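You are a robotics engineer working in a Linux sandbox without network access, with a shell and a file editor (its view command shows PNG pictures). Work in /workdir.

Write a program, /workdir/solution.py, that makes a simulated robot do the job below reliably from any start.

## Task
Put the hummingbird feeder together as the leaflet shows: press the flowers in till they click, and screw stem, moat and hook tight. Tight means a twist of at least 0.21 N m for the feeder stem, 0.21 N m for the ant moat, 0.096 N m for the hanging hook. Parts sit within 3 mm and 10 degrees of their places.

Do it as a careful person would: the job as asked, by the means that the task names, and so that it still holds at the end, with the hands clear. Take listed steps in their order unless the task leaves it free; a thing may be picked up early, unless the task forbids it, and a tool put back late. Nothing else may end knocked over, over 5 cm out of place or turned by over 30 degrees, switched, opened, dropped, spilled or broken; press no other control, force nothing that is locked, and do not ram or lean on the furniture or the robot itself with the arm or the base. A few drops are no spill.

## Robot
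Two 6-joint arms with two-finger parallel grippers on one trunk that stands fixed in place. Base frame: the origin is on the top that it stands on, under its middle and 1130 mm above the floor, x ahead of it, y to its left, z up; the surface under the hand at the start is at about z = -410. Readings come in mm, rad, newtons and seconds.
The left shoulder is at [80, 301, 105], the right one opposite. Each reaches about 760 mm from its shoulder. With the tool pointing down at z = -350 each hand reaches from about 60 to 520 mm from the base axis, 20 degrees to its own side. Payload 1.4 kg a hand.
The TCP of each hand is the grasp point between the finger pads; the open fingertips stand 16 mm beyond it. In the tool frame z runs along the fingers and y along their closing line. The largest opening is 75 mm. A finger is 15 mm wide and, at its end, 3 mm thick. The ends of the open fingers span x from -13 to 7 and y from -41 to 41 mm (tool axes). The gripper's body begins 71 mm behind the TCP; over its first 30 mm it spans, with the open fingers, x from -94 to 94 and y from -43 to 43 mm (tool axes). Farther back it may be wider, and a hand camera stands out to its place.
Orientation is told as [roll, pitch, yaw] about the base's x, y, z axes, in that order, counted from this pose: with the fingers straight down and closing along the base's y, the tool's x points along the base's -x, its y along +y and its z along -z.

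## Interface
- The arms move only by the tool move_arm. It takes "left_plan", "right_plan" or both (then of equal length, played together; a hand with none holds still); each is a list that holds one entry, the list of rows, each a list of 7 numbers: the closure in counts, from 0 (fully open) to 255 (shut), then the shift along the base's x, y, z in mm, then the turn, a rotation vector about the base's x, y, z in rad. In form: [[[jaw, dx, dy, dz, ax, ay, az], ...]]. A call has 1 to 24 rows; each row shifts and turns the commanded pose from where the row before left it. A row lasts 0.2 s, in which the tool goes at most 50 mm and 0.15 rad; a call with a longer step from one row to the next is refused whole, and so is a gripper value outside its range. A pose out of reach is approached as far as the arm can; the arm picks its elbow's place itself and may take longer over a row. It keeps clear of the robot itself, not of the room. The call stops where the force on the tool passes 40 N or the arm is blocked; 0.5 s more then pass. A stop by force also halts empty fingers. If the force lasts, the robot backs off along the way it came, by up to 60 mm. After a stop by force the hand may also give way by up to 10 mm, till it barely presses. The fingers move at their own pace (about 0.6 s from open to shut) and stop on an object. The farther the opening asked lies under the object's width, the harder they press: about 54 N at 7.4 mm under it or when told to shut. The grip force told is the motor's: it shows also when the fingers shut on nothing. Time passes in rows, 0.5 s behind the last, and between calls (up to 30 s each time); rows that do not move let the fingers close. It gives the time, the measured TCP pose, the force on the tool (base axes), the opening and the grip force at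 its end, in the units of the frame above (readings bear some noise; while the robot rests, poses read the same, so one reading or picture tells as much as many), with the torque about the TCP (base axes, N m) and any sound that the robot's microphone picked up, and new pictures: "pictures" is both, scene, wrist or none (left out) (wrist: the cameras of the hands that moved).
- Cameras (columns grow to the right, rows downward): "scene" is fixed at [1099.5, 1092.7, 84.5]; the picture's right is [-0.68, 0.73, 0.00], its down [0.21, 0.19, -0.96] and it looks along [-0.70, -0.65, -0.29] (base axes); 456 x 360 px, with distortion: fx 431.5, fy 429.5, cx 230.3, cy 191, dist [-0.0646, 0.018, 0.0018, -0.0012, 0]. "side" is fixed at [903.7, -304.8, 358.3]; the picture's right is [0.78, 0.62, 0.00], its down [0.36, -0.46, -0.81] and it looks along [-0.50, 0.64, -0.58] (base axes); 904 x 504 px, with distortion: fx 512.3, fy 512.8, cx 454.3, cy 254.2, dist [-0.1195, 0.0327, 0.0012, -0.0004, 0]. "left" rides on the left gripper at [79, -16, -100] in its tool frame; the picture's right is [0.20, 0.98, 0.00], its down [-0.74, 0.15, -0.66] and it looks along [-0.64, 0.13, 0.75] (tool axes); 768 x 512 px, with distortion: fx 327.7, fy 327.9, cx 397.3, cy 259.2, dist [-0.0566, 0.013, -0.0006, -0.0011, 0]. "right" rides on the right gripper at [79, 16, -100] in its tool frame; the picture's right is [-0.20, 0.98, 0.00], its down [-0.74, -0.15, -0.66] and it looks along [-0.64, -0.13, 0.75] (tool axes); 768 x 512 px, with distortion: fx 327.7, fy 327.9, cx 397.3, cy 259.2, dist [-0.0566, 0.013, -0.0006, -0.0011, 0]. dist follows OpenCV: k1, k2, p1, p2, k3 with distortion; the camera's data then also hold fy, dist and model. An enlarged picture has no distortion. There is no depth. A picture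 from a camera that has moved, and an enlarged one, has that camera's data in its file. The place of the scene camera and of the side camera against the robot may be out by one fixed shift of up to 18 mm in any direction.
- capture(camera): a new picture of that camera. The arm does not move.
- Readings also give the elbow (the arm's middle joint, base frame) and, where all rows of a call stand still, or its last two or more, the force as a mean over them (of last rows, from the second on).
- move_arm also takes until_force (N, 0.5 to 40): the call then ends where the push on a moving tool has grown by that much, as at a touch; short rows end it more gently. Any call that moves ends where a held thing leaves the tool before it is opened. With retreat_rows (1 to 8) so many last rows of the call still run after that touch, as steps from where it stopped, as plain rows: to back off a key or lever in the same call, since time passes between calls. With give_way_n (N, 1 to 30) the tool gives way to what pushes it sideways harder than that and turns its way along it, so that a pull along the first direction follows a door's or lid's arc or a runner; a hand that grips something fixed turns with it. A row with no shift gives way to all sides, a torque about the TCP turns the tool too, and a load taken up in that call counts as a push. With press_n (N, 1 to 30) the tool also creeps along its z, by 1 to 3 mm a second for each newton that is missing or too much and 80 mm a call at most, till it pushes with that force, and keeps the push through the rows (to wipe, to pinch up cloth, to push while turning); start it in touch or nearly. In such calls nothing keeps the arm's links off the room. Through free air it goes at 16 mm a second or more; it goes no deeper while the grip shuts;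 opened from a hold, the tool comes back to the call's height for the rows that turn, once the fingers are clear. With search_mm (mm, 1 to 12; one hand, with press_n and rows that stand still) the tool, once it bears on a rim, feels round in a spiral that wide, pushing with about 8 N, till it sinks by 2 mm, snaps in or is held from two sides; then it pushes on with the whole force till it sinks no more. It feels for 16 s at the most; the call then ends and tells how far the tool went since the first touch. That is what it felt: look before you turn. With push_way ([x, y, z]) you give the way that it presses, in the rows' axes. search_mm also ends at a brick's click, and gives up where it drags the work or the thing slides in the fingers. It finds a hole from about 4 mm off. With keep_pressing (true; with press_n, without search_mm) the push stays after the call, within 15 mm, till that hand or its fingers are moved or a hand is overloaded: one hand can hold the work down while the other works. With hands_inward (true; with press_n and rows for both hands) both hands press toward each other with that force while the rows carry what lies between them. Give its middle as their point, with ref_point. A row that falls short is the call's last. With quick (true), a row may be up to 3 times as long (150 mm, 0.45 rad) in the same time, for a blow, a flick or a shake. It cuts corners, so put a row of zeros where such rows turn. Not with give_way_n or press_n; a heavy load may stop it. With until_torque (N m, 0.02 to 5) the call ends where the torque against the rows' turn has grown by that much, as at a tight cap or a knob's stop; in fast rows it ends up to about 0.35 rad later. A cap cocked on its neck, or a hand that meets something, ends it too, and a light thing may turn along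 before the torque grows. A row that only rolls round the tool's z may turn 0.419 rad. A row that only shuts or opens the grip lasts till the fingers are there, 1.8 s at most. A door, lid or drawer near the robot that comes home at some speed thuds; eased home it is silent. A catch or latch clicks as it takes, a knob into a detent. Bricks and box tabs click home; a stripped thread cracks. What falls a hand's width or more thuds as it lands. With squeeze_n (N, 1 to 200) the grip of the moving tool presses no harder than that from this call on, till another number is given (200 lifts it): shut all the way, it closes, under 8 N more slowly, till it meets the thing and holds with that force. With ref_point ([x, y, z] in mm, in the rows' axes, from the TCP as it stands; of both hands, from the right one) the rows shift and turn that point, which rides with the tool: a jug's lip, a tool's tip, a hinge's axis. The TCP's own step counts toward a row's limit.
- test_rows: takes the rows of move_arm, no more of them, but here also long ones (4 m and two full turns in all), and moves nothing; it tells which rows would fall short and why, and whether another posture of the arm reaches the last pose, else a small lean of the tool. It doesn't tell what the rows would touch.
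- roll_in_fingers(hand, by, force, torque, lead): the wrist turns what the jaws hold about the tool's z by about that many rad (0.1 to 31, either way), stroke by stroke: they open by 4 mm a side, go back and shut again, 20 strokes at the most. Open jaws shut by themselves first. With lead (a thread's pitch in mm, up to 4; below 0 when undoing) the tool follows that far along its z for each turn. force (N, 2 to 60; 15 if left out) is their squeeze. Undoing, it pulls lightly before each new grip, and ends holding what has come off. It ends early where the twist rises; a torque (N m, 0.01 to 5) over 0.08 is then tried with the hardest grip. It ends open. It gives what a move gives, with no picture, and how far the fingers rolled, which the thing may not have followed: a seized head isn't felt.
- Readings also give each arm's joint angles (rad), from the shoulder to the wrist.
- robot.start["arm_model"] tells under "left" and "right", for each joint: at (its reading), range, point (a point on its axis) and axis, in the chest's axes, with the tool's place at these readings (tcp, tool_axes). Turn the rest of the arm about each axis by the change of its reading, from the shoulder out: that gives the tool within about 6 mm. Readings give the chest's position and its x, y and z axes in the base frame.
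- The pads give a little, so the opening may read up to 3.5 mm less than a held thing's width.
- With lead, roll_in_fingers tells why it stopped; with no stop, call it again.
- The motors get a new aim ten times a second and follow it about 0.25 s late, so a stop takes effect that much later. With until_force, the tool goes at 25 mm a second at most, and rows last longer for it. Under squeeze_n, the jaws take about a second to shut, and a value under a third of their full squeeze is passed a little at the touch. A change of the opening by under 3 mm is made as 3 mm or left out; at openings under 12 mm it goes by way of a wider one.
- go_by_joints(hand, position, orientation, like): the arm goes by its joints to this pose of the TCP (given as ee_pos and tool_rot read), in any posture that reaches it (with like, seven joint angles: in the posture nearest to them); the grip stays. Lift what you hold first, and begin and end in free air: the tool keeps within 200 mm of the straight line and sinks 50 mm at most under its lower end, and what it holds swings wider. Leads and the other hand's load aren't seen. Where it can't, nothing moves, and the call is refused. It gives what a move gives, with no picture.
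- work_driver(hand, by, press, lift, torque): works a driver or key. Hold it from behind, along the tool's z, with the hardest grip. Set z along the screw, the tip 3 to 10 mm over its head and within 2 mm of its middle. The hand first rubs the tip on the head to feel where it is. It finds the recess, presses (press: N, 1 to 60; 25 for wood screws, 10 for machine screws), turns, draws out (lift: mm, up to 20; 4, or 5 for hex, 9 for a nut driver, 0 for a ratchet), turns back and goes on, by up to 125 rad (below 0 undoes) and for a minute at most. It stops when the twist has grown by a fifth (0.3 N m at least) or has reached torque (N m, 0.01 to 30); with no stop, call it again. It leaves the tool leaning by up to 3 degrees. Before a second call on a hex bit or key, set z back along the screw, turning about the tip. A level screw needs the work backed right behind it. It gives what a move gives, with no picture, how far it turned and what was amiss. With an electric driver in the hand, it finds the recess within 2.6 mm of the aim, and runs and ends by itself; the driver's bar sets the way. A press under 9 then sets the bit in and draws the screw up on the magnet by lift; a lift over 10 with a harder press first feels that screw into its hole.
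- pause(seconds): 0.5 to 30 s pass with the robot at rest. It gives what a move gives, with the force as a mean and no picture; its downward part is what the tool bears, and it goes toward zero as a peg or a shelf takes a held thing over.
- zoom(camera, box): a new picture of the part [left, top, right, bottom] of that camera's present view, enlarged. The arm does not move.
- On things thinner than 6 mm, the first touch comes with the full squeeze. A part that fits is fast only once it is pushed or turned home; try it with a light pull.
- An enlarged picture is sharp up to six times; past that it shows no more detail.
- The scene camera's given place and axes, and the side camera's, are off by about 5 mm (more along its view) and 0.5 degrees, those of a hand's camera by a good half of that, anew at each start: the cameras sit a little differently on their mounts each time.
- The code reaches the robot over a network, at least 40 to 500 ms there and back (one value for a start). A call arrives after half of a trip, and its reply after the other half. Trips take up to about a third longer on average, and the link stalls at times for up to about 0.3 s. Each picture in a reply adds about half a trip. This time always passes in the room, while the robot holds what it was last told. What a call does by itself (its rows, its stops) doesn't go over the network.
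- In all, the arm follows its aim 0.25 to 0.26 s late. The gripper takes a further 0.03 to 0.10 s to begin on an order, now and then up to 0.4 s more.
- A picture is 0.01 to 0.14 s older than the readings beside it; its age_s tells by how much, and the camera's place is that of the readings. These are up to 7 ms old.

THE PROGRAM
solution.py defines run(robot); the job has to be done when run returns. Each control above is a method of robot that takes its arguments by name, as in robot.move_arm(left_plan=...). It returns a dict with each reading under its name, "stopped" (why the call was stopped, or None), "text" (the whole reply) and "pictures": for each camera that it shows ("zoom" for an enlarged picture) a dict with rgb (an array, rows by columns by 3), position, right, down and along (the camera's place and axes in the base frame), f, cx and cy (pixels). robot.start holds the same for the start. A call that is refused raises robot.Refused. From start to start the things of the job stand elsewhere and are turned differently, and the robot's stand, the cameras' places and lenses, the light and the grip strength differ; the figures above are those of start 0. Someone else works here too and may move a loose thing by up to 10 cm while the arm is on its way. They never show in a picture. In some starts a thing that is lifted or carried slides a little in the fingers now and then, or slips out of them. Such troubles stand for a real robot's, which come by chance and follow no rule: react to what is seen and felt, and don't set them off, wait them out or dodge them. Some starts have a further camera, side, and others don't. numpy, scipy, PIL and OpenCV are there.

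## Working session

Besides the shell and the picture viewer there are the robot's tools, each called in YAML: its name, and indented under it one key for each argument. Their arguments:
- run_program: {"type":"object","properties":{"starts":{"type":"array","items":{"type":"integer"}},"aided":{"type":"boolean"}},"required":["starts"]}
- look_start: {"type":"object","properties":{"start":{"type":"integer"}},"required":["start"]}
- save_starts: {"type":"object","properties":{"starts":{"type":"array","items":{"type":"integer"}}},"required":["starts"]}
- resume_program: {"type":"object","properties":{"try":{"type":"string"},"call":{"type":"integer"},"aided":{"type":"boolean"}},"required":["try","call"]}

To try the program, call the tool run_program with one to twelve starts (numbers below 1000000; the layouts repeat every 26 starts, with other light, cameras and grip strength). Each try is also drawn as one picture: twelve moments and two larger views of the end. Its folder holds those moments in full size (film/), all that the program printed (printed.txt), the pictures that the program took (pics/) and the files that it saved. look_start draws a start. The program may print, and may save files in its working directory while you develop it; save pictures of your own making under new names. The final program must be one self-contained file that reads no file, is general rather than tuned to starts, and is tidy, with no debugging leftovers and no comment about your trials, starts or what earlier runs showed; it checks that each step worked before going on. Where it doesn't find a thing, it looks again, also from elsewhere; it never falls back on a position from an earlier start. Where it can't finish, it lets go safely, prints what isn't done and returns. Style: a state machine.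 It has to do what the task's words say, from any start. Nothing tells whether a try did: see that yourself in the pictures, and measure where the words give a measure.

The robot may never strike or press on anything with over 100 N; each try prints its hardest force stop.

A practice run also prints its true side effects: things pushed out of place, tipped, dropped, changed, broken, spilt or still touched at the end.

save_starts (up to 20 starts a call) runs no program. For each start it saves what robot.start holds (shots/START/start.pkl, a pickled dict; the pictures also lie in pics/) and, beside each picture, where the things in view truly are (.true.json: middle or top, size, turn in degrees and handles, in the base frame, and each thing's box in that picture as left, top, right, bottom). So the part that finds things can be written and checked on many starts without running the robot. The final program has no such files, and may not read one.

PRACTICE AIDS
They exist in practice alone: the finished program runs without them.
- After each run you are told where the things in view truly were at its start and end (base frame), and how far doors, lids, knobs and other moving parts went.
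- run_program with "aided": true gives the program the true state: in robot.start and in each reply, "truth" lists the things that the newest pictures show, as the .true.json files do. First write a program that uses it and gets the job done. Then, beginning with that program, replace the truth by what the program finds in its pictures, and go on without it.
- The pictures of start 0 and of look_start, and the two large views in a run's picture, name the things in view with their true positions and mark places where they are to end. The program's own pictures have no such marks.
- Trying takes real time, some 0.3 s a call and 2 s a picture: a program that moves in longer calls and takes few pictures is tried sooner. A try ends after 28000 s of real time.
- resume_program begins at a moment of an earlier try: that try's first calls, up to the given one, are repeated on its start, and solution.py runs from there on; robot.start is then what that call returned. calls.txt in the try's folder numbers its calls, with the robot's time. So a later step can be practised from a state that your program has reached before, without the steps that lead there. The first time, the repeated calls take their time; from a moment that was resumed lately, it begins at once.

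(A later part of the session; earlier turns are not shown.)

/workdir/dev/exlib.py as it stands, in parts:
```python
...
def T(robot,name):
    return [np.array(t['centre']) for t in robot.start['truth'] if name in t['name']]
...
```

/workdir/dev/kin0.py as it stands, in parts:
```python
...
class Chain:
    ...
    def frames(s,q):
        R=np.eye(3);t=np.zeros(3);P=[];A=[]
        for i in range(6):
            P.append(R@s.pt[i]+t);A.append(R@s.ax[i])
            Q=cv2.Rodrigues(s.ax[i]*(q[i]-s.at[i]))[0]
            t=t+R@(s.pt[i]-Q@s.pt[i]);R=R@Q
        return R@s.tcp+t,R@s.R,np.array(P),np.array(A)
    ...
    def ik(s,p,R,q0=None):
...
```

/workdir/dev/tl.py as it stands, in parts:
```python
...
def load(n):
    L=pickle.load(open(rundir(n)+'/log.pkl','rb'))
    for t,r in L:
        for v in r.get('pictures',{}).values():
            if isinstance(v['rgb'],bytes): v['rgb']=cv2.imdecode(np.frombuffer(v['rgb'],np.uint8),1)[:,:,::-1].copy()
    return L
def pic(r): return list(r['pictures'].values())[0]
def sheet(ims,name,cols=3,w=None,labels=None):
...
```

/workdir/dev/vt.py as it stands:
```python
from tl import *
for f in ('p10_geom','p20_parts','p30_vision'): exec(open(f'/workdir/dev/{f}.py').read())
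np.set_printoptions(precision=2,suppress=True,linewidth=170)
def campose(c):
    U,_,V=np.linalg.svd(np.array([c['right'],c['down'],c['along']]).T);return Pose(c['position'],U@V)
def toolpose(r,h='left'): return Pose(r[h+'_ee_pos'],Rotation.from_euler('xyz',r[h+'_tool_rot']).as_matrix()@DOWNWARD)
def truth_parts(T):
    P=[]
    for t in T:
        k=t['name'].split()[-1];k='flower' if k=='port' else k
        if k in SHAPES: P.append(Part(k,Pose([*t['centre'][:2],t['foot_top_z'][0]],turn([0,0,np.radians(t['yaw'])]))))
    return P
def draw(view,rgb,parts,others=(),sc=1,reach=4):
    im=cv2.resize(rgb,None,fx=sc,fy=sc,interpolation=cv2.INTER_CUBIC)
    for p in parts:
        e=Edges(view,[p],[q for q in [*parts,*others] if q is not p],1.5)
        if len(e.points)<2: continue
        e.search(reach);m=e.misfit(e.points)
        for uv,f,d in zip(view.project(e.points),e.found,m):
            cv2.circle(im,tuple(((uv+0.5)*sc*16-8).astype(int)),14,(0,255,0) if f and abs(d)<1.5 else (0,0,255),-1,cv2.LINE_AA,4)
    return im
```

View /workdir/start0/pics/000_left.png

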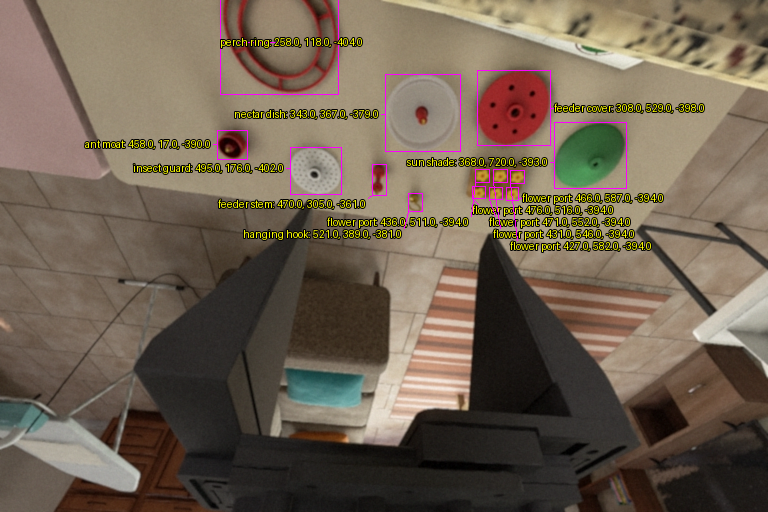

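View /workdir/start0/pics/000_side.png

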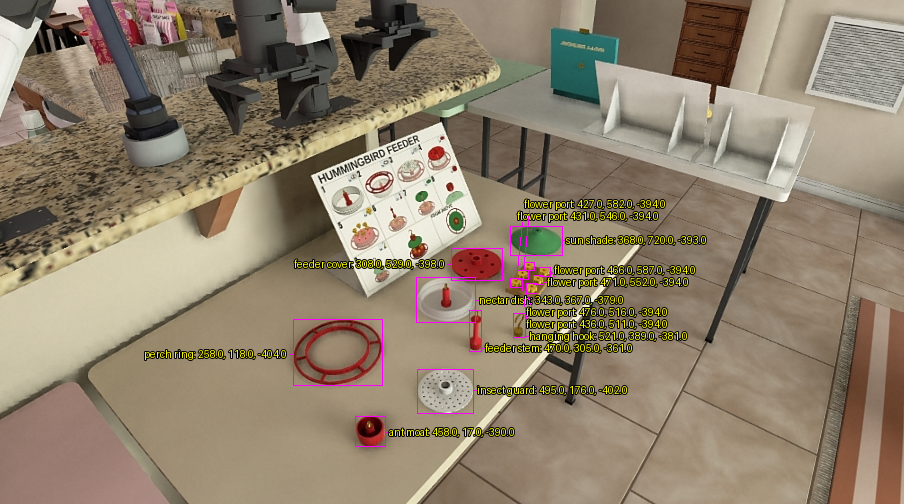

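View /workdir/pics/leaf.png

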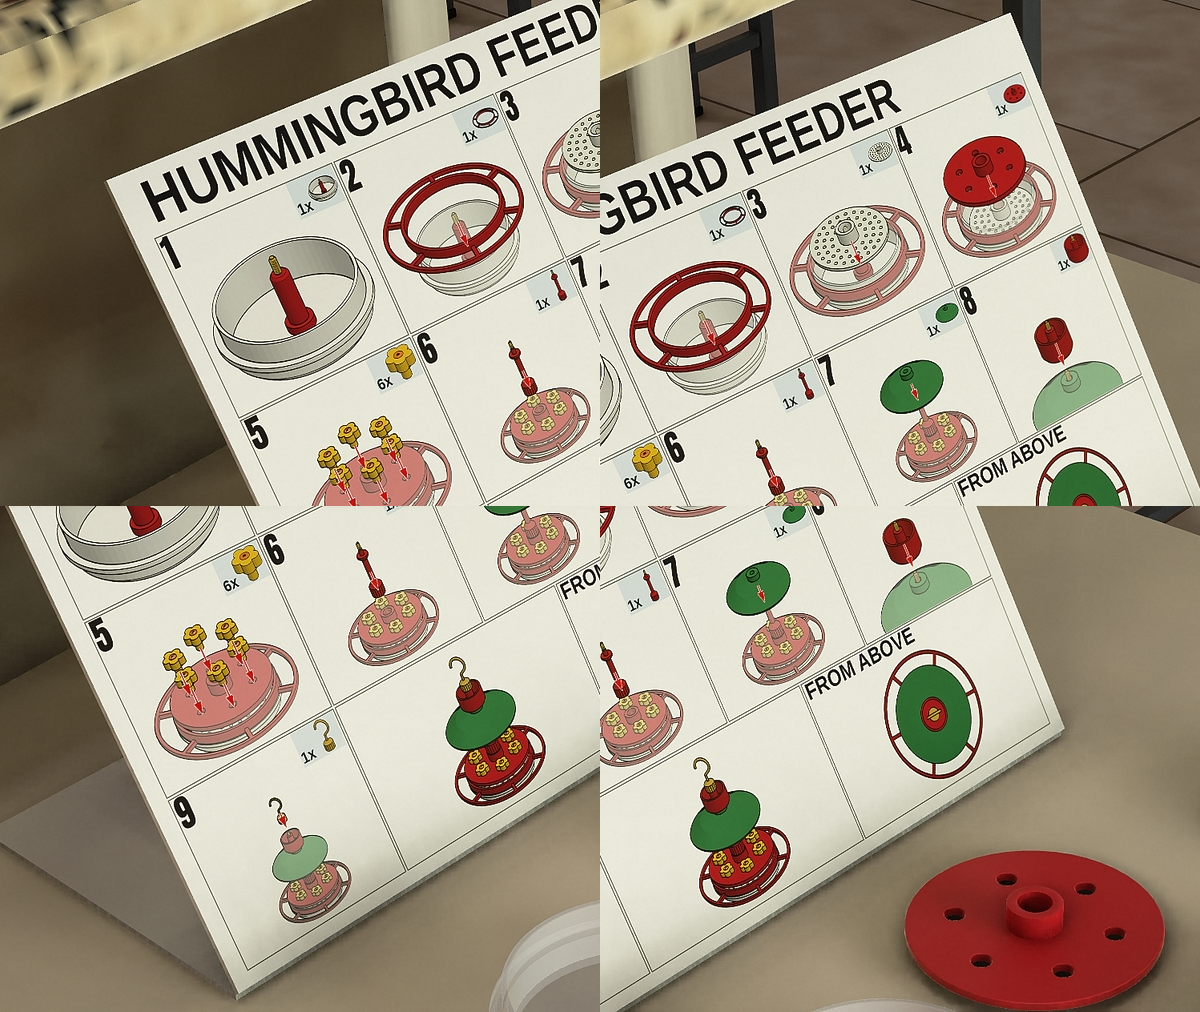

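```bash
cd /workdir/dev; python -c "
from tl import *
L=load('7_0')
ims=[pic(r)['rgb'] for t,r in L if t.startswith('jaw') or t.startswith('jz')]
lab=[t+' '+str(r.get('left_grip_width')) for t,r in L if t.startswith('jaw') or t.startswith('jz')]
sheet(ims,'f1',cols=2,w=640,labels=lab)
ims=[pic(r)['rgb'] for t,r in L if t.startswith('gs')]
sheet(ims,'f2',cols=2,w=700)
"
```

```text
(no output)
```

View /workdir/pics/f1.png

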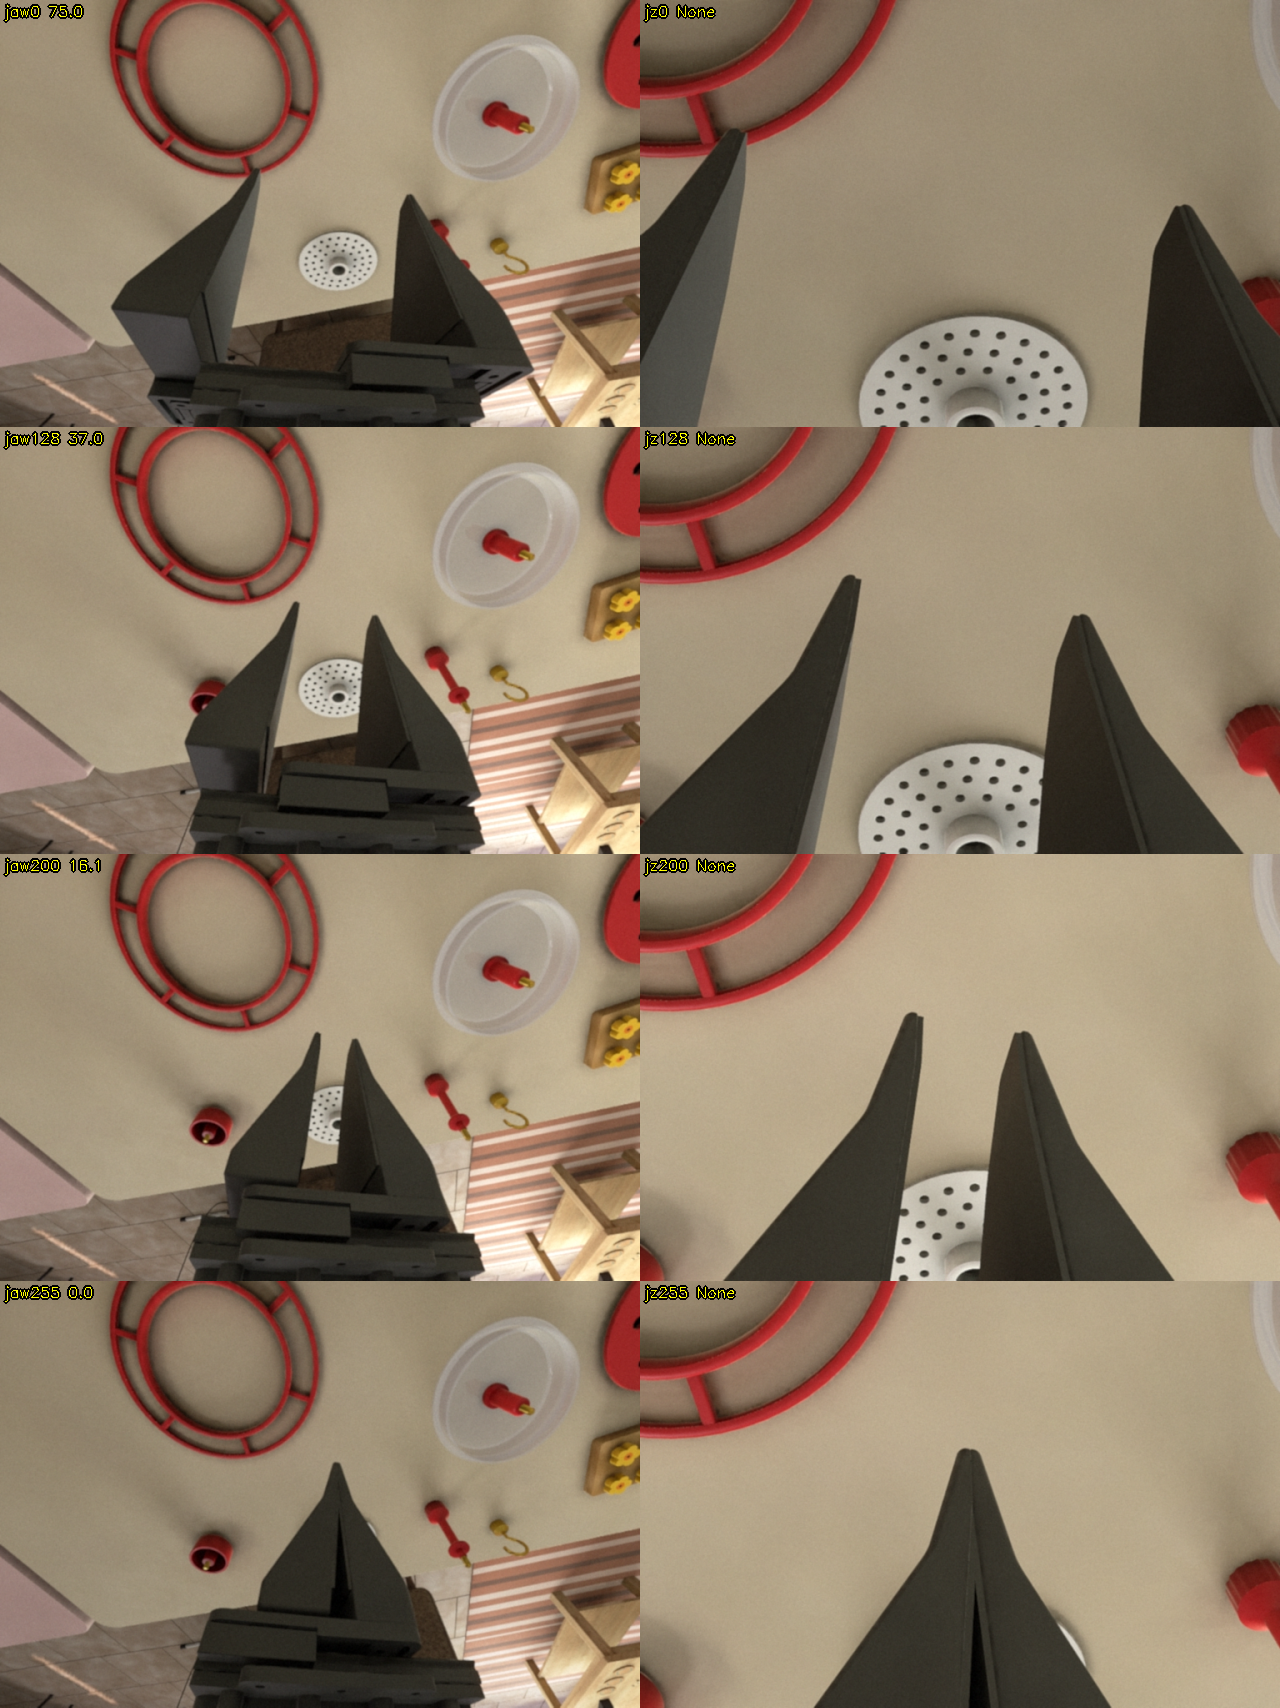

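View /workdir/pics/f2.png

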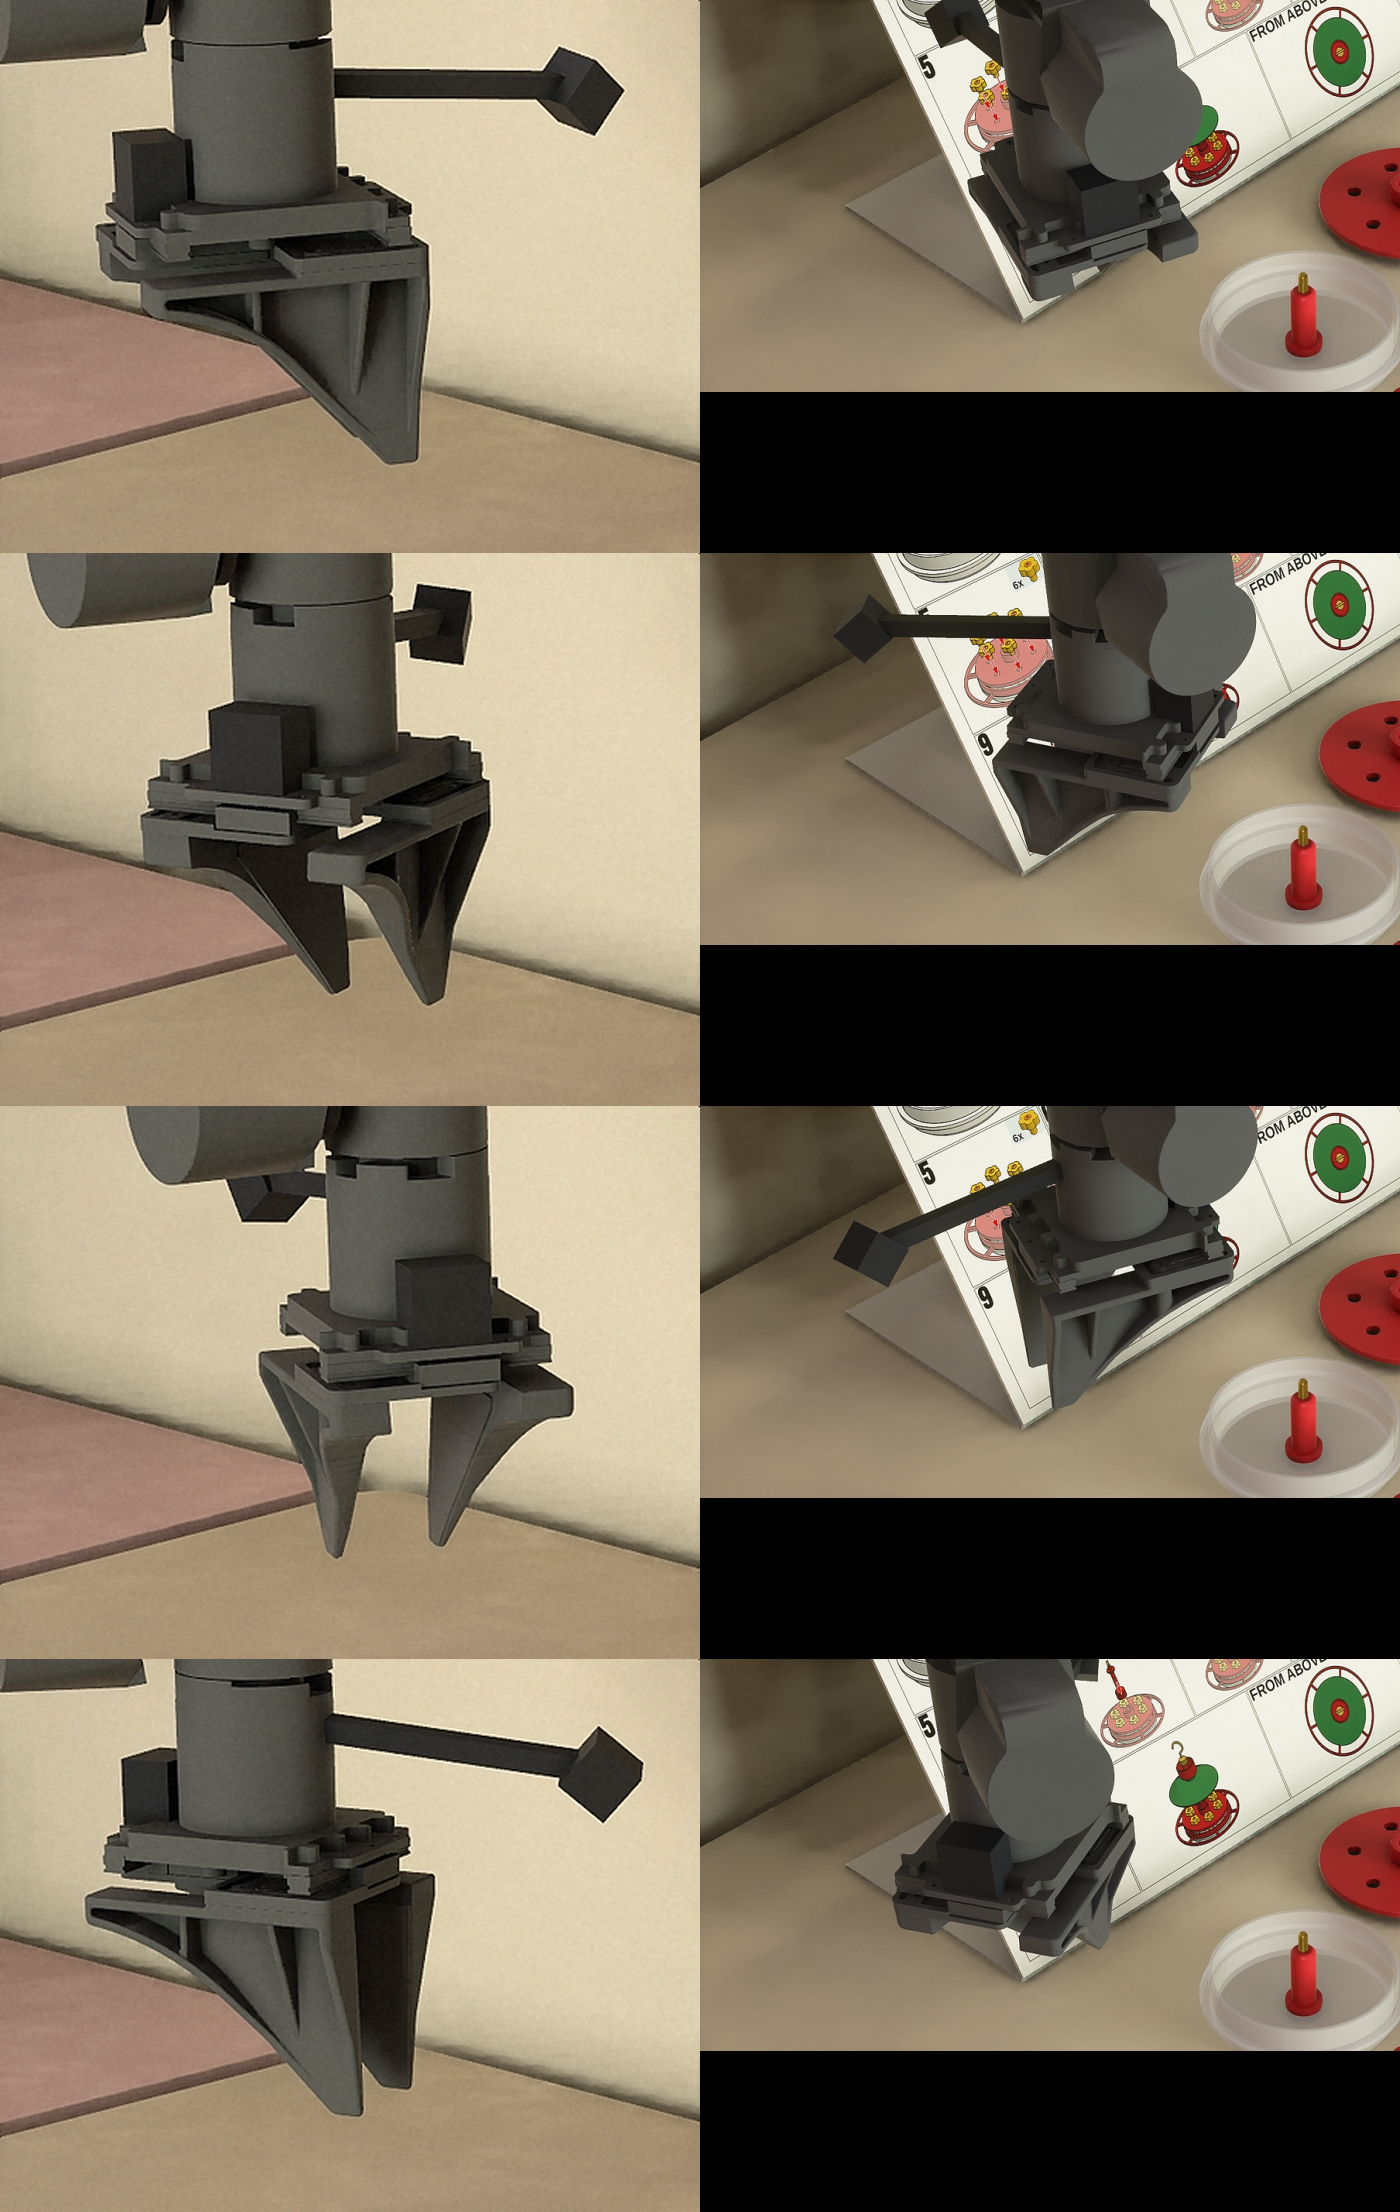

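```bash
cd /workdir/dev; cat ex3.py; cat > an8.py <<'E'
from vt import *
from kin0 import Chain
B=pickle.load(open('b7.pkl','rb'))
for s in B:
    D,C,m=B[s];X=[];Y=[];G=[]
    for d in D:
        p,R,P,A=C.frames(d['qe']);J=np.vstack([np.cross(A,p-P).T/1000,A.T])
        r=d['r'];tau=J.T@np.r_[r['left_ft_force'],r['left_ft_torque']]
        X.append(d['qc']-d['qe']);Y.append(tau);G.append(d['tg'])
    X,Y,G=map(np.array,(X,Y,G))
    print(s)
    for j in range(6):
        A=np.c_[X[:,j],np.ones(len(X)),G[:,j]];c=np.linalg.lstsq(A,Y[:,j],rcond=None)[0]
        print(j,c,'res',(Y[:,j]-A@c).std().round(3),'sd',Y[:,j].std().round(3),'lag pct',np.percentile(X[:,j]*1000,[5,25,50,75,95]))
print(D[3]['r']['text'])
print(C.pt,C.ax,C.at,C.rng)
E
python an8.py
```

```text
def run(robot):
    L=Arm(robot,'left');Rr=Arm(robot,'right'); S=robot.start
    C=Chain(S['arm_model']['left'],np.array([0,0,105.]))
    Rr.go([300,-250,112])
    L.show=lambda *a:None
    D=[]
    def rec(tag): 
        r=L.last;D.append(dict(tag=tag,p=L.p.copy(),R=L.R.copy(),r={k:v for k,v in r.items() if k not in('pictures','truth')}))
    rec('start')
    L.go([380,320,0]);rec('a')
    L.go([350,330,-250],R0);rec('a')
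    qc=C.ik(L.p,L.R)[0]
    def goq(q,tag,**k):
        p,R=C.fk(q);L.go(p,R,**k);rec(tag)
    for j in range(6):
        st=0.004 if j<3 else 0.008
        for d in [1]*7+[-1]*14+[1]*7:
            qc[j]+=d*st;goq(qc,f'j{j}')
    rng=np.random.default_rng(0)
    for i in range(25):
        goq(qc+rng.normal(size=6)*0.03,'rnd',hold=2)
    L.last=robot.pause(seconds=3);rec('pause')
    L.last=robot.pause(seconds=10);rec('pause')
    pickle.dump((D,S['arm_model']),open('d.pkl','wb'))
0
0 [-19.22  -0.05   0.  ] res 0.241 sd 0.264 lag pct [-8.41 -3.84  2.05  5.16  9.75]
1 [ 3.46 -1.03  0.11] res 0.302 sd 0.348 lag pct [-29.62 -21.13  -1.34   6.07  13.21]
2 [-16.11  -0.54   0.34] res 0.476 sd 0.601 lag pct [-6.96  3.9  14.58 23.66 37.66]
3 [10.9   0.29 -0.09] res 0.427 sd 0.442 lag pct [-18.89 -14.01  -7.28   4.72  10.01]
4 [ 5.89  0.03 -7.38] res 0.112 sd 0.113 lag pct [-6.38 -3.96 -0.6   3.48  7.13]
5 [    -4.26     -0.   -47694.85] res 0.045 sd 0.054 lag pct [-9.96 -3.92 -0.07  6.21 12.94]
29
0 [-13.24   0.03   0.  ] res 0.216 sd 0.223 lag pct [-4.59 -2.19  1.72  4.17  8.92]
1 [-3.51 -1.21  0.13] res 0.289 sd 0.329 lag pct [-27.97 -19.68  -1.39   5.4   15.71]
2 [-5.54 -0.46  0.27] res 0.473 sd 0.535 lag pct [-18.3    1.82  16.17  21.27  39.5 ]
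3 [ 3.43  0.27 -0.26] res 0.423 sd 0.43 lag pct [-21.13  -8.44  -4.39   3.35  13.04]
4 [1.51 0.01 9.07] res 0.09 sd 0.096 lag pct [-7.48 -4.15 -1.87  3.11  8.16]
5 [  -4.2     0.01 5037.81] res 0.035 sd 0.045 lag pct [-6.48 -1.34  3.43  7.63 15.31]
58
0 [3.8  0.03 0.  ] res 0.221 sd 0.221 lag pct [-6.25 -3.12  0.08  2.28  8.16]
1 [-2.55 -1.53  0.16] res 0.285 sd 0.354 lag pct [-31.18 -20.93  -1.54   7.14  13.19]
2 [-7.91 -0.62  0.32] res 0.461 sd 0.552 lag pct [-7.68  5.03 10.12 23.87 41.62]
3 [ 6.21  0.26 -0.19] res 0.401 sd 0.407 lag pct [-20.42 -12.29  -3.03   1.15   7.3 ]
4 [  5.28  -0.   -13.77] res 0.098 sd 0.101 lag pct [-7.11 -4.89 -0.03  3.41  6.9 ]
5 [   -0.48     0.   13240.02] res 0.046 sd 0.046 lag pct [-7.31 -2.33  1.21  5.92 12.91]
87
0 [-9.71  0.02  0.  ] res 0.234 sd 0.239 lag pct [-6.62 -2.03  1.47  4.17 10.3 ]
1 [ 0.78 -2.14  0.21] res 0.315 sd 0.435 lag pct [-32.34 -15.91  -6.96   7.69  17.98]
2 [-6.64 -1.03  0.45] res 0.505 sd 0.655 lag pct [-15.75   4.7   17.9   28.    44.47]
3 [ 0.26  0.25 -0.2 ] res 0.486 sd 0.489 lag pct [-28.77 -14.69  -6.76   1.42  12.87]
4 [-10.74   0.02  25.41] res 0.083 sd 0.094 lag pct [-7.53 -3.76  0.02  3.72  7.49]
5 [    -0.71     -0.   -54867.36] res 0.04 sd 0.041 lag pct [-7.35 -2.01  2.91  8.28 15.78]
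t: 17.9
left_ee_pos: [409.3, 486.0, -243.2]
left_tool_rot: [0.028, -0.552, 0.442]
left_ft_force: [-0.5, 0.4, 0.6]
left_ft_torque: [-0.05, 0.02, 0.0]
left_grip_width: 74.9
left_grasp_force: 0.0
left_joint angles: [-0.483, 1.075, 0.0, 2.087, -0.572, 1.576, -0.037]
left_elbow: [283.0, 417.1, 231.3]
right_ee_pos: [299.3, -245.7, 112.9]
right_tool_rot: [-0.023, 0.033, 0.005]
right_ft_force: [1.3, 0.2, 0.7]
right_ft_torque: [-0.01, 0.04, -0.01]
right_grip_width: 74.9
right_grasp_force: 0.1
right_joint angles: [0.199, 0.098, 0.0, 1.778, 1.304, 1.587, 0.194]
right_elbow: [105.1, -290.8, 367.9]
left joints allow a turn about the tool's z of: [2.094, -2.094]
chest position: [-0.1, -0.2, 105.0]
chest axes: [[1.0, 0.0, 0.0], [0.0, 1.0, 0.0], [0.0, 0.0, 1.0]]
[[ 60.  300.   64.1]
 [ 80.  300.7 105. ]
 [ 35.2 299.1 365.2]
 [287.2 307.9 357.5]
 [326.3 309.3 283.4]
 [286.7 307.7 248.2]] [[ 0.    0.   -1.  ]
 [-0.03  1.    0.  ]
 [-0.03  1.    0.  ]
 [-0.03  1.    0.  ]
 [ 1.    0.03 -0.  ]
 [ 0.    0.01  1.  ]] [-0.04 -0.17  2.01  1.3   1.56 -0.03] [[-2.58  3.02]
 [-1.54  2.06]
 [ 0.03  3.05]
 [-1.54  1.54]
 [ 0.03  3.11]
 [-2.06  2.06]]
```

```bash
cd /workdir/dev; cat > an9.py <<'E'
from vt import *
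from kin0 import Chain
for s in ('0','31'):
    D,M=pickle.load(open(f'../runs/006_start{s}/d.pkl','rb'));C=Chain(M['left'],np.array([0,0,105.]))
    Q=[];QC=[]
    for d in D:
        qj=np.array(d['r']['left_joint angles'])[C.idx];tp=toolpose(d['r'])
        Q.append(C.ik(tp.p,tp.R,qj)[0]);QC.append(C.ik(d['p'],d['R'],qj)[0])
    Q=np.array(Q);QC=np.array(QC);tags=np.array([d['tag'] for d in D])
    np.set_printoptions(precision=0,linewidth=200)
    for j in range(6):
        m=tags==f'j{j}';print(j,((Q[m,j]-Q[2,j])*1000).round().astype(int));print(' ',((QC[m,j]-Q[m,j])*1000).round().astype(int))
    m=np.flatnonzero(tags=='rnd')
    for j in range(6):
        dq=(Q[m,j]-Q[m-1,j])*1000;o=np.argsort(dq);print(j,dq[o].round().astype(int));print(' ',((QC[m,j]-Q[m,j])*1000)[o].round().astype(int))
print(M['left'])
B=pickle.load(open('b7.pkl','rb'))
np.set_printoptions(precision=2)
for s in B:
    D,C,m=B[s];Q=np.array([d['qe'] for d in D]);X=np.array([d['qc']-d['qe'] for d in D])[1:]*1000;G=np.array([d['tg'] for d in D])[1:];S=np.sign(np.diff(Q,axis=0))
    for j in range(6):
        A=np.c_[S[:,j],np.ones(len(X)),G[:,j]*(j in(1,2,3))];c=np.linalg.lstsq(A,X[:,j],rcond=None)[0];print(s,j,c,(X[:,j]-A@c).std().round(1),end=' | ')
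    print()
E
python an9.py
```

```text
0 [  1   2   5   5   7  12  15  16  13  11   9   7   3  -2  -7  -9 -13 -16 -21 -25 -30 -28 -25 -24 -23 -20 -17 -12]
  [-4 -2  0  3  6  5  5  1 -1 -2 -5 -6 -7 -5 -4 -6 -7 -7 -7 -6 -6 -3 -2  1  4  5  6  5]
1 [ 8  9 17 18 22 27 29 29 30 30 29 29 30 29 23 20 16 13  8  5  1  1  2  2  1  2  3  3]
  [ 11  13   9  12  12  12  14   9   5   0  -3  -7 -11 -14 -13 -14 -13 -14 -13 -14 -15 -10  -7  -3   1   4   8  11]
2 [ -2   2  13  13  13  20  24  23  19  15  13   2   4   3  -3  -7 -12 -15 -19 -24 -27 -28 -23 -21 -16 -14  -6  -6]
  [ 1  0 -6 -2  2 -1 -2 -4 -4 -4 -6  1 -5 -8 -7 -6 -5 -6 -6 -5 -6 -1 -2  0 -1  1 -3  1]
3 [-10   2   0  15  28  29  41  36  36  24  25  18   1  -6  -9 -18 -34 -34 -49 -55 -56 -55 -55 -44 -45 -39 -27 -21]
  [  5   1  12   4  -1   7   2  -1  -9  -5 -13 -14  -5  -6 -11 -10  -2 -10  -3  -6 -13  -6   2  -1   8  11   6   8]
4 [  5   6  20  31  35  46  47  47  44  36  31  24  19   6   1  -6 -11 -23 -29 -42 -48 -46 -43 -36 -34 -20 -20  -6]
  [  5  11   5   2   7   3  11   3  -2  -3  -6  -7 -10  -5  -8  -9 -12  -8 -10  -5  -6   0   4   6  12   6  14   8]
5 [ -4   3  16  16  27  38  39  44  42  30  28  18   6  -1  -2 -13 -24 -33 -36 -47 -57 -57 -54 -51 -41 -31 -19 -19]
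  [  4   5   0   8   4   1   8  -4 -10  -6 -13 -10  -6  -7 -14 -12  -8  -7 -12  -9  -7   0   6  11   8   6   3  11]
0 [-99 -82 -69 -58 -54 -53 -34 -33  -8  -4   2   4   4  14  15  15  16  17  33  43  56  61  70  76  76]
  [ -7  -7 -10  -7  -8  -6  -7  -1  -6  -2   1   1   5   4   4   8  -2   4   3   3   4   4   0   6  -1]
1 [-48 -45 -27 -25 -12 -10  -6  -5  -4  -4  -2  -2  -1  -1   1   3   4   5  13  16  17  18  20  46  50]
  [-12 -11 -15  -9 -14 -17 -15 -12  -9 -17 -13   2  -9  -2  13   8  14  16  17  13  13  15  14  17  14]
2 [-61 -34 -32 -29 -28 -27 -22 -20 -18 -15  -8  -3  -2   0   1   1   7  14  17  17  19  29  36  48  54]
  [ -4  -8  -9  -8  -8  -6  -3  -6 -12 -13 -10   0   5   4  -7  -5   0   3   7  -1  10   1   3   4   6]
3 [-56 -55 -54 -54 -54 -31 -30 -23 -20 -11  -7  -1  -1   4  12  16  20  24  32  32  34  50  53  60  65]
  [ -2  -3  -1  -7  -4  -6  -7  -1  -8 -10  -5  10   4  -2  -2   5   6   0   8   5  -1  -1   8   3   6]
4 [-37 -33 -31 -30 -25 -24 -20 -14 -13 -11  -4  -4  -2  -2  -2   1   2   9   9  13  16  20  33  64  67]
  [ -6  -8  -6  -6  -7  -7  -8  -5 -10  -5  -7  -4  -2   0  -5   0  -3   6   3   8   7  11   4   2   8]
5 [-53 -48 -36 -28 -16  -8  -8  -7  -6  -4   0   2   2   2   6   9  11  15  17  18  21  22  24  27  80]
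  [ -2  -7 -11  -7  -8  -4 -10 -11 -10 -11  -5  -4  -1  -2   6   1   0   4   5   3   2   5   5   6   2]
0 [  0   3   6  10  15  19  21  21  18  18  15  11   7   5   1  -4  -8 -10 -15 -19 -22 -21 -20 -18 -17 -15 -12  -7]
  [ 4  5  5  6  5  5  7  3  2 -2 -3 -3 -4 -6 -5 -5 -4 -6 -5 -6 -6 -3  0  2  5  6  7  7]
1 [12 12 18 22 28 28 33 32 32 32 32 32 31 30 26 23 21 17 14  7  4  3  4  4  4  6  5  7]
  [  8  12  10  10   7  11  11   7   3   0  -5  -9 -11 -15 -15 -16 -17 -18 -19 -15 -16 -12  -8  -5  -1   2   6   9]
2 [ -7  -1   9  10  12  18  19  18  15  12   6  -6  -6  -6  -8 -17 -19 -19 -30 -31 -35 -34 -28 -27 -26 -20 -10  -8]
  [ 1  0 -6 -3 -1 -3 -1 -3 -5 -5 -3  5  0 -4 -5 -1 -3 -6  1 -2 -3  1 -1  2  4  2 -3 -1]
3 [ -3  -1  12  15  17  31  46  47  40  24  26  14   9   0  -8 -16 -23 -36 -35 -45 -53 -58 -54 -48 -44 -30 -24 -19]
  [  4  10   5  11  16  10   3  -6  -7   1  -9  -5  -8  -7  -7  -7  -8  -2 -12 -10 -10   3   8   9  13   7  10  13]
4 [  6  17  23  28  39  44  56  54  47  42  37  32  21  15   7   0 -11 -19 -24 -31 -42 -41 -38 -33 -21 -21  -9  -4]
  [  9   5   8  11   8  11   7   1   0  -3  -6  -9  -6  -9  -8  -9  -6  -6  -9 -10  -7   0   5   8   4  12   8  11]
5 [ -1  10  16  21  29  42  44  44  41  38  26  15  15   3  -7 -16 -19 -29 -41 -41 -53 -53 -50 -44 -34 -29 -24 -16]
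  [  6   3   5   8   9   3  10   2  -4  -8  -5  -2 -10  -6  -3  -2  -7  -5  -2 -10  -6   2   8  10   8  11  13  13]
0 [-100  -83  -72  -63  -55  -45  -37  -34   -6   -6    1    4    6   10   13   14   17   23   34   45   57   62   69   71   82]
  [-4 -4 -5  4 -4 -7  2  5  0  4  2  4  8 12  6  8  5  9  5  5  5 11  6  8 11]
1 [-41 -39 -26 -24 -18 -14 -11  -7  -6  -5  -3  -2   0   1   2   2   7  10  12  12  17  18  21  45  51]
  [-16 -21 -19 -14 -17 -10 -22 -17 -23 -15 -10  -1  -3   5 -10   9  11  15  15   8  14  11   6  13   8]
2 [-65 -41 -38 -36 -31 -30 -22 -20 -18 -14 -10  -6  -2  -1   1   5  15  18  20  21  26  27  28  59  59]
  [ 1  3 -8 -4 -2 -6 -5 -5 -6 -6 -2 -8  0 -4  3  3  1 -7  9  6 13 -6  1  4  5]
3 [-60 -59 -51 -48 -46 -34 -22 -17 -10  -7  -6  -3  -2   9  12  15  16  18  20  31  37  50  51  52  55]
  [  1  -7   3   1 -14  -2  -1 -14  -9 -10   5  -2  -1   4  11   6  -2   2  10   7   2  16   5   9  14]
4 [-36 -35 -33 -28 -28 -23 -22 -17  -9  -8  -5  -3  -3  -2   0   0   1   1   8  16  24  27  30  61  70]
  [-2 -8 -3 -7 -6 -3 -3 -6 -8 -2 -4 -3 -4  4  1  4 -2 10  8  8  4 11  6  6  8]
5 [-55 -46 -45 -28 -19 -18 -13  -8  -3  -2   0   1   1   6   7  12  14  14  18  20  21  26  31  32  71]
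  [ 3 -1  0 -5  3 -1 -3 -3  0  0  3 -1 -5  6 10  8  4  5  6 10 11  9  6  4 16]
{'at': [-0.35203, 0.19303, 0.0, 1.64148, 1.30708, 1.56434, -0.34889], 'range': [[-2.58309, 3.01942], [-1.53589, 2.05949], [0.0, 0.0], [0.03491, 3.05433], [-1.53589, 1.53589], [0.03491, 3.10669], [-2.05949, 2.05949]], 'point': [[60.0, 300.0, -40.9], [78.8, 306.9, 0.0], [78.8, 306.9, 0.0], [126.3, 324.3, 259.1], [363.0, 411.3, 253.2], [400.1, 424.9, 179.2], [363.1, 411.1, 143.9]], 'axis': [[0.0, 0.0, -1.0], [-0.3448, 0.9387, 0.0], [0.0, 0.0, 0.0], [-0.3448, 0.9387, 0.0], [-0.3448, 0.9387, 0.0], [0.9387, 0.3448, 0.0001], [-0.0023, 0.0061, 1.0]], 'slides': [False, False, False, False, False, False, False], 'tcp': [319.4, 410.2, 12.8], 'tool_axes': [[-1.0, -0.0032, -0.0023], [-0.0032, 1.0, -0.0061], [0.0023, -0.0061, -1.0]]}
0 0 [4.5  0.86 0.  ] 3.3 | 0 1 [10.01 -9.75  0.23] 11.0 | 0 2 [4.   2.71 3.77] 14.1 | 0 3 [ 3.94 -4.73  2.63] 9.7 | 0 4 [-1.99 -0.03  0.  ] 4.4 | 0 5 [3.55 0.4  0.  ] 6.0 | 
29 0 [3.47 1.2  0.  ] 2.7 | 29 1 [ 10.1  -12.98   0.54] 10.1 | 29 2 [4.71 2.57 3.04] 16.4 | 29 3 [ 3.64 -2.73  2.11] 10.7 | 29 4 [-2.21 -0.37  0.  ] 4.5 | 29 5 [2.68 3.25 0.  ] 6.1 | 
58 0 [ 2.85 -0.05  0.  ] 3.0 | 58 1 [ 11.81 -22.94   1.46] 9.2 | 58 2 [3.05 3.05 3.5 ] 14.4 | 58 3 [ 2.35 -5.71  6.27] 9.1 | 58 4 [-1.68 -0.47  0.  ] 4.6 | 58 5 [3.23 1.78 0.  ] 5.1 | 
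87 0 [2.77 1.37 0.  ] 4.1 | 87 1 [  9.6  -11.12   0.39] 12.5 | 87 2 [ 3.78 -4.07  6.04] 18.2 | 87 3 [ 2.69 -5.22 -6.51] 12.1 | 87 4 [-1.51  0.03  0.  ] 4.6 | 87 5 [3.07 2.6  0.  ] 6.3 | 
```

```bash
cd /workdir/dev; cat > an9.py <<'E'
from vt import *
from kin0 import Chain
L=load('7_0');C=Chain(L[0][1]['arm_model']['left'],np.array([0,0,105.]))
prev=None;t0=0
for t,r in L:
    if t!='v': continue
    qj=np.array(r['left_joint angles'])[C.idx];tp=toolpose(r);qc=C.ik(*r['cmd'],qj)[0]
    if prev is not None: print('%.1f'%(r['t']-t0),qj,(qj-prev).round(1),((qc-qj)*1000).round().astype(int),(tp.p-r['cmd'][0]).round(0),r['left_ft_force'])
    prev=qj;t0=r['t']
E
python an9.py
```

```text
2.7 [0.45 1.22 1.23 0.69 1.58 0.36] [ 0.8  0.  -1.   1.6  0.   0.4] [  4  17 -13   5  -5   5] [3. 3. 5.] [-2.1, 2.3, 1.5]
4.0 [-0.97  1.22  1.23  0.68  1.58  0.59] [-1.4  0.   0.  -0.   0.   0.2] [-4  9 -6  4 -5  9] [0. 0. 2.] [-1.0, -2.9, 0.7]
2.8 [-0.49  1.07  2.08 -0.57  1.57 -0.03] [ 0.5 -0.1  0.9 -1.3 -0.  -0.6] [  3  11  13 -16   1 -11] [6. 4. 5.] [0.3, -0.1, -0.3]
2.2 [0.11 1.28 1.33 0.52 1.58 0.  ] [ 0.6  0.2 -0.7  1.1  0.   0. ] [ 2 13 -6  5 -5  0] [3. 1. 4.] [-2.5, 0.3, 1.4]
2.5 [0.03 0.99 2.08 0.08 1.57 0.91] [-0.1 -0.3  0.7 -0.4 -0.   0.9] [ -5 -20  16 -14  -2   8] [-3. -1. -4.] [1.0, -0.4, -1.8]
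2.0 [0.   1.19 1.87 0.08 1.57 0.25] [-0.   0.2 -0.2 -0.  -0.  -0.7] [-5  7 -5  7  0 -8] [ 2. -2.  2.] [0.6, -0.9, -0.3]
1.8 [-0.12  0.89  1.94 -0.01  1.57  0.01] [-0.1 -0.3  0.1 -0.1  0.  -0.2] [ -6 -24  11  -4  -3  -7] [-3. -2. -7.] [0.2, -0.6, 0.3]
2.7 [-0.82  1.4   1.4  -0.24  1.57 -0.  ] [-0.7  0.5 -0.5 -0.2 -0.  -0. ] [-6  7  0  6 -2  3] [5. 1. 4.] [-1.7, -1.1, 1.8]
2.4 [-0.56  1.29  0.99  1.13  1.57  0.  ] [ 0.3 -0.1 -0.4  1.4  0.   0. ] [ 4  9 -1  8 -2 -3] [2. 3. 2.] [-1.3, 0.1, 0.6]
2.4 [0.11 0.94 1.66 0.55 1.56 0.19] [ 0.7 -0.3  0.7 -0.6 -0.   0.2] [ -1 -19   9   0   7   4] [-2. -1. -6.] [2.1, 0.3, -2.0]
1.6 [0.22 1.2  1.35 0.57 1.57 0.01] [ 0.1  0.3 -0.3  0.   0.  -0.2] [  2   8  -5  11   4 -10] [ 3. -0.  2.] [-2.3, 0.9, 0.3]
1.6 [0.02 1.46 0.74 0.93 1.57 0.  ] [-0.2  0.3 -0.6  0.4  0.  -0. ] [ 0 -2  9  3  0  0] [ 4. -0.  1.] [-4.3, 0.4, 2.5]
2.5 [-0.65  0.99  1.67  0.5   1.58  0.01] [-0.7 -0.5  0.9 -0.4  0.   0. ] [ -4 -18  13  -9 -10  -9] [-2. -2. -4.] [0.9, -0.1, -0.1]
3.0 [-0.51  0.88  2.06  0.21  1.57  1.41] [ 0.1 -0.1  0.4 -0.3 -0.   1.4] [  1 -21  15 -12  -2   6] [-2.  0. -4.] [0.2, 1.4, -1.0]
4.8 [ 0.59  0.97  2.15 -0.39  1.57  0.  ] [ 1.1  0.1  0.1 -0.6  0.  -1.4] [12  3  3  7 -2 -2] [6. 2. 2.] [-0.1, 1.3, 0.9]
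2.0 [ 0.19  0.89  1.9   0.36  1.57 -0.01] [-0.4 -0.1 -0.3  0.8 -0.  -0. ] [ -2 -22  -3  15   5   5] [-4. -1. -8.] [0.4, 1.1, -0.5]
3.0 [-0.74  1.07  1.56  0.13  1.58 -0.  ] [-0.9  0.2 -0.3 -0.2  0.   0. ] [-7  8 -1  4 -7  2] [4. 0. 3.] [-1.1, -1.1, 0.8]
2.1 [-0.37  1.32  1.36  0.26  1.57 -0.32] [ 0.4  0.2 -0.2  0.1 -0.  -0.3] [  3   5   6   5   3 -11] [5. 2. 3.] [-1.9, 0.3, 0.7]
1.8 [-0.26  1.    1.95  0.2   1.57 -0.01] [ 0.1 -0.3  0.6 -0.1 -0.   0.3] [  4 -23  16  -3  -2   9] [-1.  2. -5.] [-0.2, 1.0, -1.3]
2.4 [0.36 1.44 1.06 0.63 1.57 0.24] [ 0.6  0.4 -0.9  0.4 -0.   0.2] [ 5 -3 21 -7  5  9] [ 6. -1.  2.] [-2.3, 1.4, 1.3]
3.6 [-0.82  1.12  1.34  0.9   1.59  0.85] [-1.2 -0.3  0.3  0.3  0.   0.6] [-4  7  1  7  2  4] [4. 2. 2.] [-2.1, -1.4, 1.7]
3.0 [-0.35  1.31  1.41  0.43  1.57  0.01] [ 0.5  0.2  0.1 -0.5 -0.  -0.8] [  5  -1  14 -17  -3  -9] [0. 2. 2.] [-1.2, 0.4, 0.8]
1.8 [-0.07  1.08  1.5   0.55  1.57  0.  ] [ 0.3 -0.2  0.1  0.1 -0.  -0. ] [  6 -28  22  11   4  -2] [ 3.  2. -8.] [1.2, 0.4, -0.9]
2.2 [-0.63  0.76  2.1  -0.11  1.57  0.  ] [-0.6 -0.3  0.6 -0.7  0.   0. ] [ -3 -30  24 -11  -3  -2] [ 1. -1. -7.] [0.7, 0.4, -0.3]
1.6 [-0.67  1.09  1.81  0.1   1.58  0.  ] [-0.   0.3 -0.3  0.2  0.   0. ] [-8  6  4  6 -5 -2] [5. 2. 2.] [-2.0, -2.1, 0.9]
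2.6 [-0.    1.36  1.36 -0.01  1.56  0.01] [ 0.7  0.3 -0.5 -0.1 -0.   0. ] [ 6 -2 21 -7  7 -5] [7. 2. 3.] [-2.3, 1.2, 1.7]
2.1 [ 0.2   1.58  0.72  0.83  1.56 -0.43] [ 0.2  0.2 -0.6  0.8  0.  -0.4] [  8  -8  31 -11   7  -5] [6. 1. 3.] [-2.1, -0.8, 0.9]
2.0 [ 0.51  1.53  1.08  0.73  1.58 -0.01] [ 0.3 -0.   0.4 -0.1  0.   0.4] [  8 -24  47 -14  -7  14] [ 7.  1. -3.] [1.4, 0.3, -0.4]
3.2 [-0.46  1.34  0.78  1.02  1.57 -0.01] [-1.  -0.2 -0.3  0.3 -0.   0. ] [ -2 -10  29 -12  -3   7] [3. 2. 2.] [-3.1, -0.5, 0.2]
2.5 [-0.87  1.    1.62  0.53  1.58  0.63] [-0.4 -0.3  0.8 -0.5  0.   0.6] [-10 -30  23  -8  -5   5] [ 1. -2. -7.] [1.3, 1.1, -1.1]
3.0 [-0.25  1.    2.05  0.08  1.56  0.  ] [ 0.6  0.   0.4 -0.5 -0.  -0.6] [  8   5  22 -15   7  -3] [8. 3. 3.] [0.2, -0.2, 0.7]
2.0 [-0.01  1.19  1.85 -0.34  1.56  0.  ] [ 0.2  0.2 -0.2 -0.4 -0.   0. ] [  8  -1  13 -16   9  -3] [3. 2. 1.] [-2.2, -0.6, 1.4]
2.6 [-0.78  1.43  1.19  0.51  1.56 -0.  ] [-0.8  0.2 -0.7  0.9  0.  -0. ] [-3 -2 21 -9  9  3] [6. 2. 2.] [-1.8, -0.8, 0.4]
2.8 [-0.14  1.28  0.89  0.96  1.57 -0.47] [ 0.6 -0.2 -0.3  0.5  0.  -0.5] [ 5  3 16  1  4 -3] [6. 2. 5.] [-4.0, -0.6, 0.9]
2.3 [-0.54  1.18  1.44  0.61  1.57 -0.01] [-0.4 -0.1  0.6 -0.3  0.   0.5] [ -7 -32  47 -28  -3  10] [ 3.  0. -4.] [1.8, 0.5, -0.3]
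1.4 [-0.45  1.21  1.66  0.26  1.57 -0.  ] [ 0.1  0.   0.2 -0.4 -0.   0. ] [  3   1  40 -24   0   3] [11.  7.  4.] [1.2, 1.8, 1.0]
1.6 [-0.59  1.32  1.3   0.5   1.57 -0.  ] [-0.1  0.1 -0.4  0.2  0.   0. ] [ -9  -1  26 -14  -2   2] [7. 1. 3.] [-1.9, -1.7, 0.9]
1.3 [-0.48  1.28  1.2   0.68  1.57  0.  ] [ 0.1 -0.  -0.1  0.2  0.   0. ] [ -1 -41  35 -12  -2  -2] [ -1.  -1. -10.] [-0.1, 0.2, -1.2]
2.8 [ 0.46  0.97  1.81  0.36  1.56 -0.01] [ 0.9 -0.3  0.6 -0.3 -0.  -0. ] [ 11 -17  18   1   7  12] [ 4.  1. -4.] [-0.6, 0.8, 0.2]
3.2 [-0.65  1.24  1.31  0.58  1.58  0.  ] [-1.1  0.3 -0.5  0.2  0.   0. ] [-7 -1 22 -8 -5  0] [6. 3. 3.] [-1.1, -2.0, 0.6]
3.6 [-0.12  0.73  2.14  0.29  1.57 -1.23] [ 0.5 -0.5  0.8 -0.3 -0.  -1.2] [  5 -30  32 -16   2  -3] [ 3.  2. -5.] [1.9, 0.1, -0.8]
2.4 [ 0.3   1.35  0.96  0.83  1.57 -0.01] [ 0.4  0.6 -1.2  0.5 -0.   1.2] [ 12  -6  32 -14   4  12] [8. 3. 4.] [-3.2, 1.9, 1.2]
2.1 [-0.15  1.49  1.12  0.72  1.57  0.  ] [-0.5  0.1  0.2 -0.1  0.   0. ] [ -3  -4  31 -21   2  -2] [7. 0. 3.] [-2.2, -0.4, 0.4]
2.4 [-0.69  1.27  1.37  0.23  1.58 -0.1 ] [-0.5 -0.2  0.3 -0.5  0.  -0.1] [ -7 -30  22 -28  -7  -9] [ -4.  -7. -10.] [0.2, 0.5, -0.7]
```

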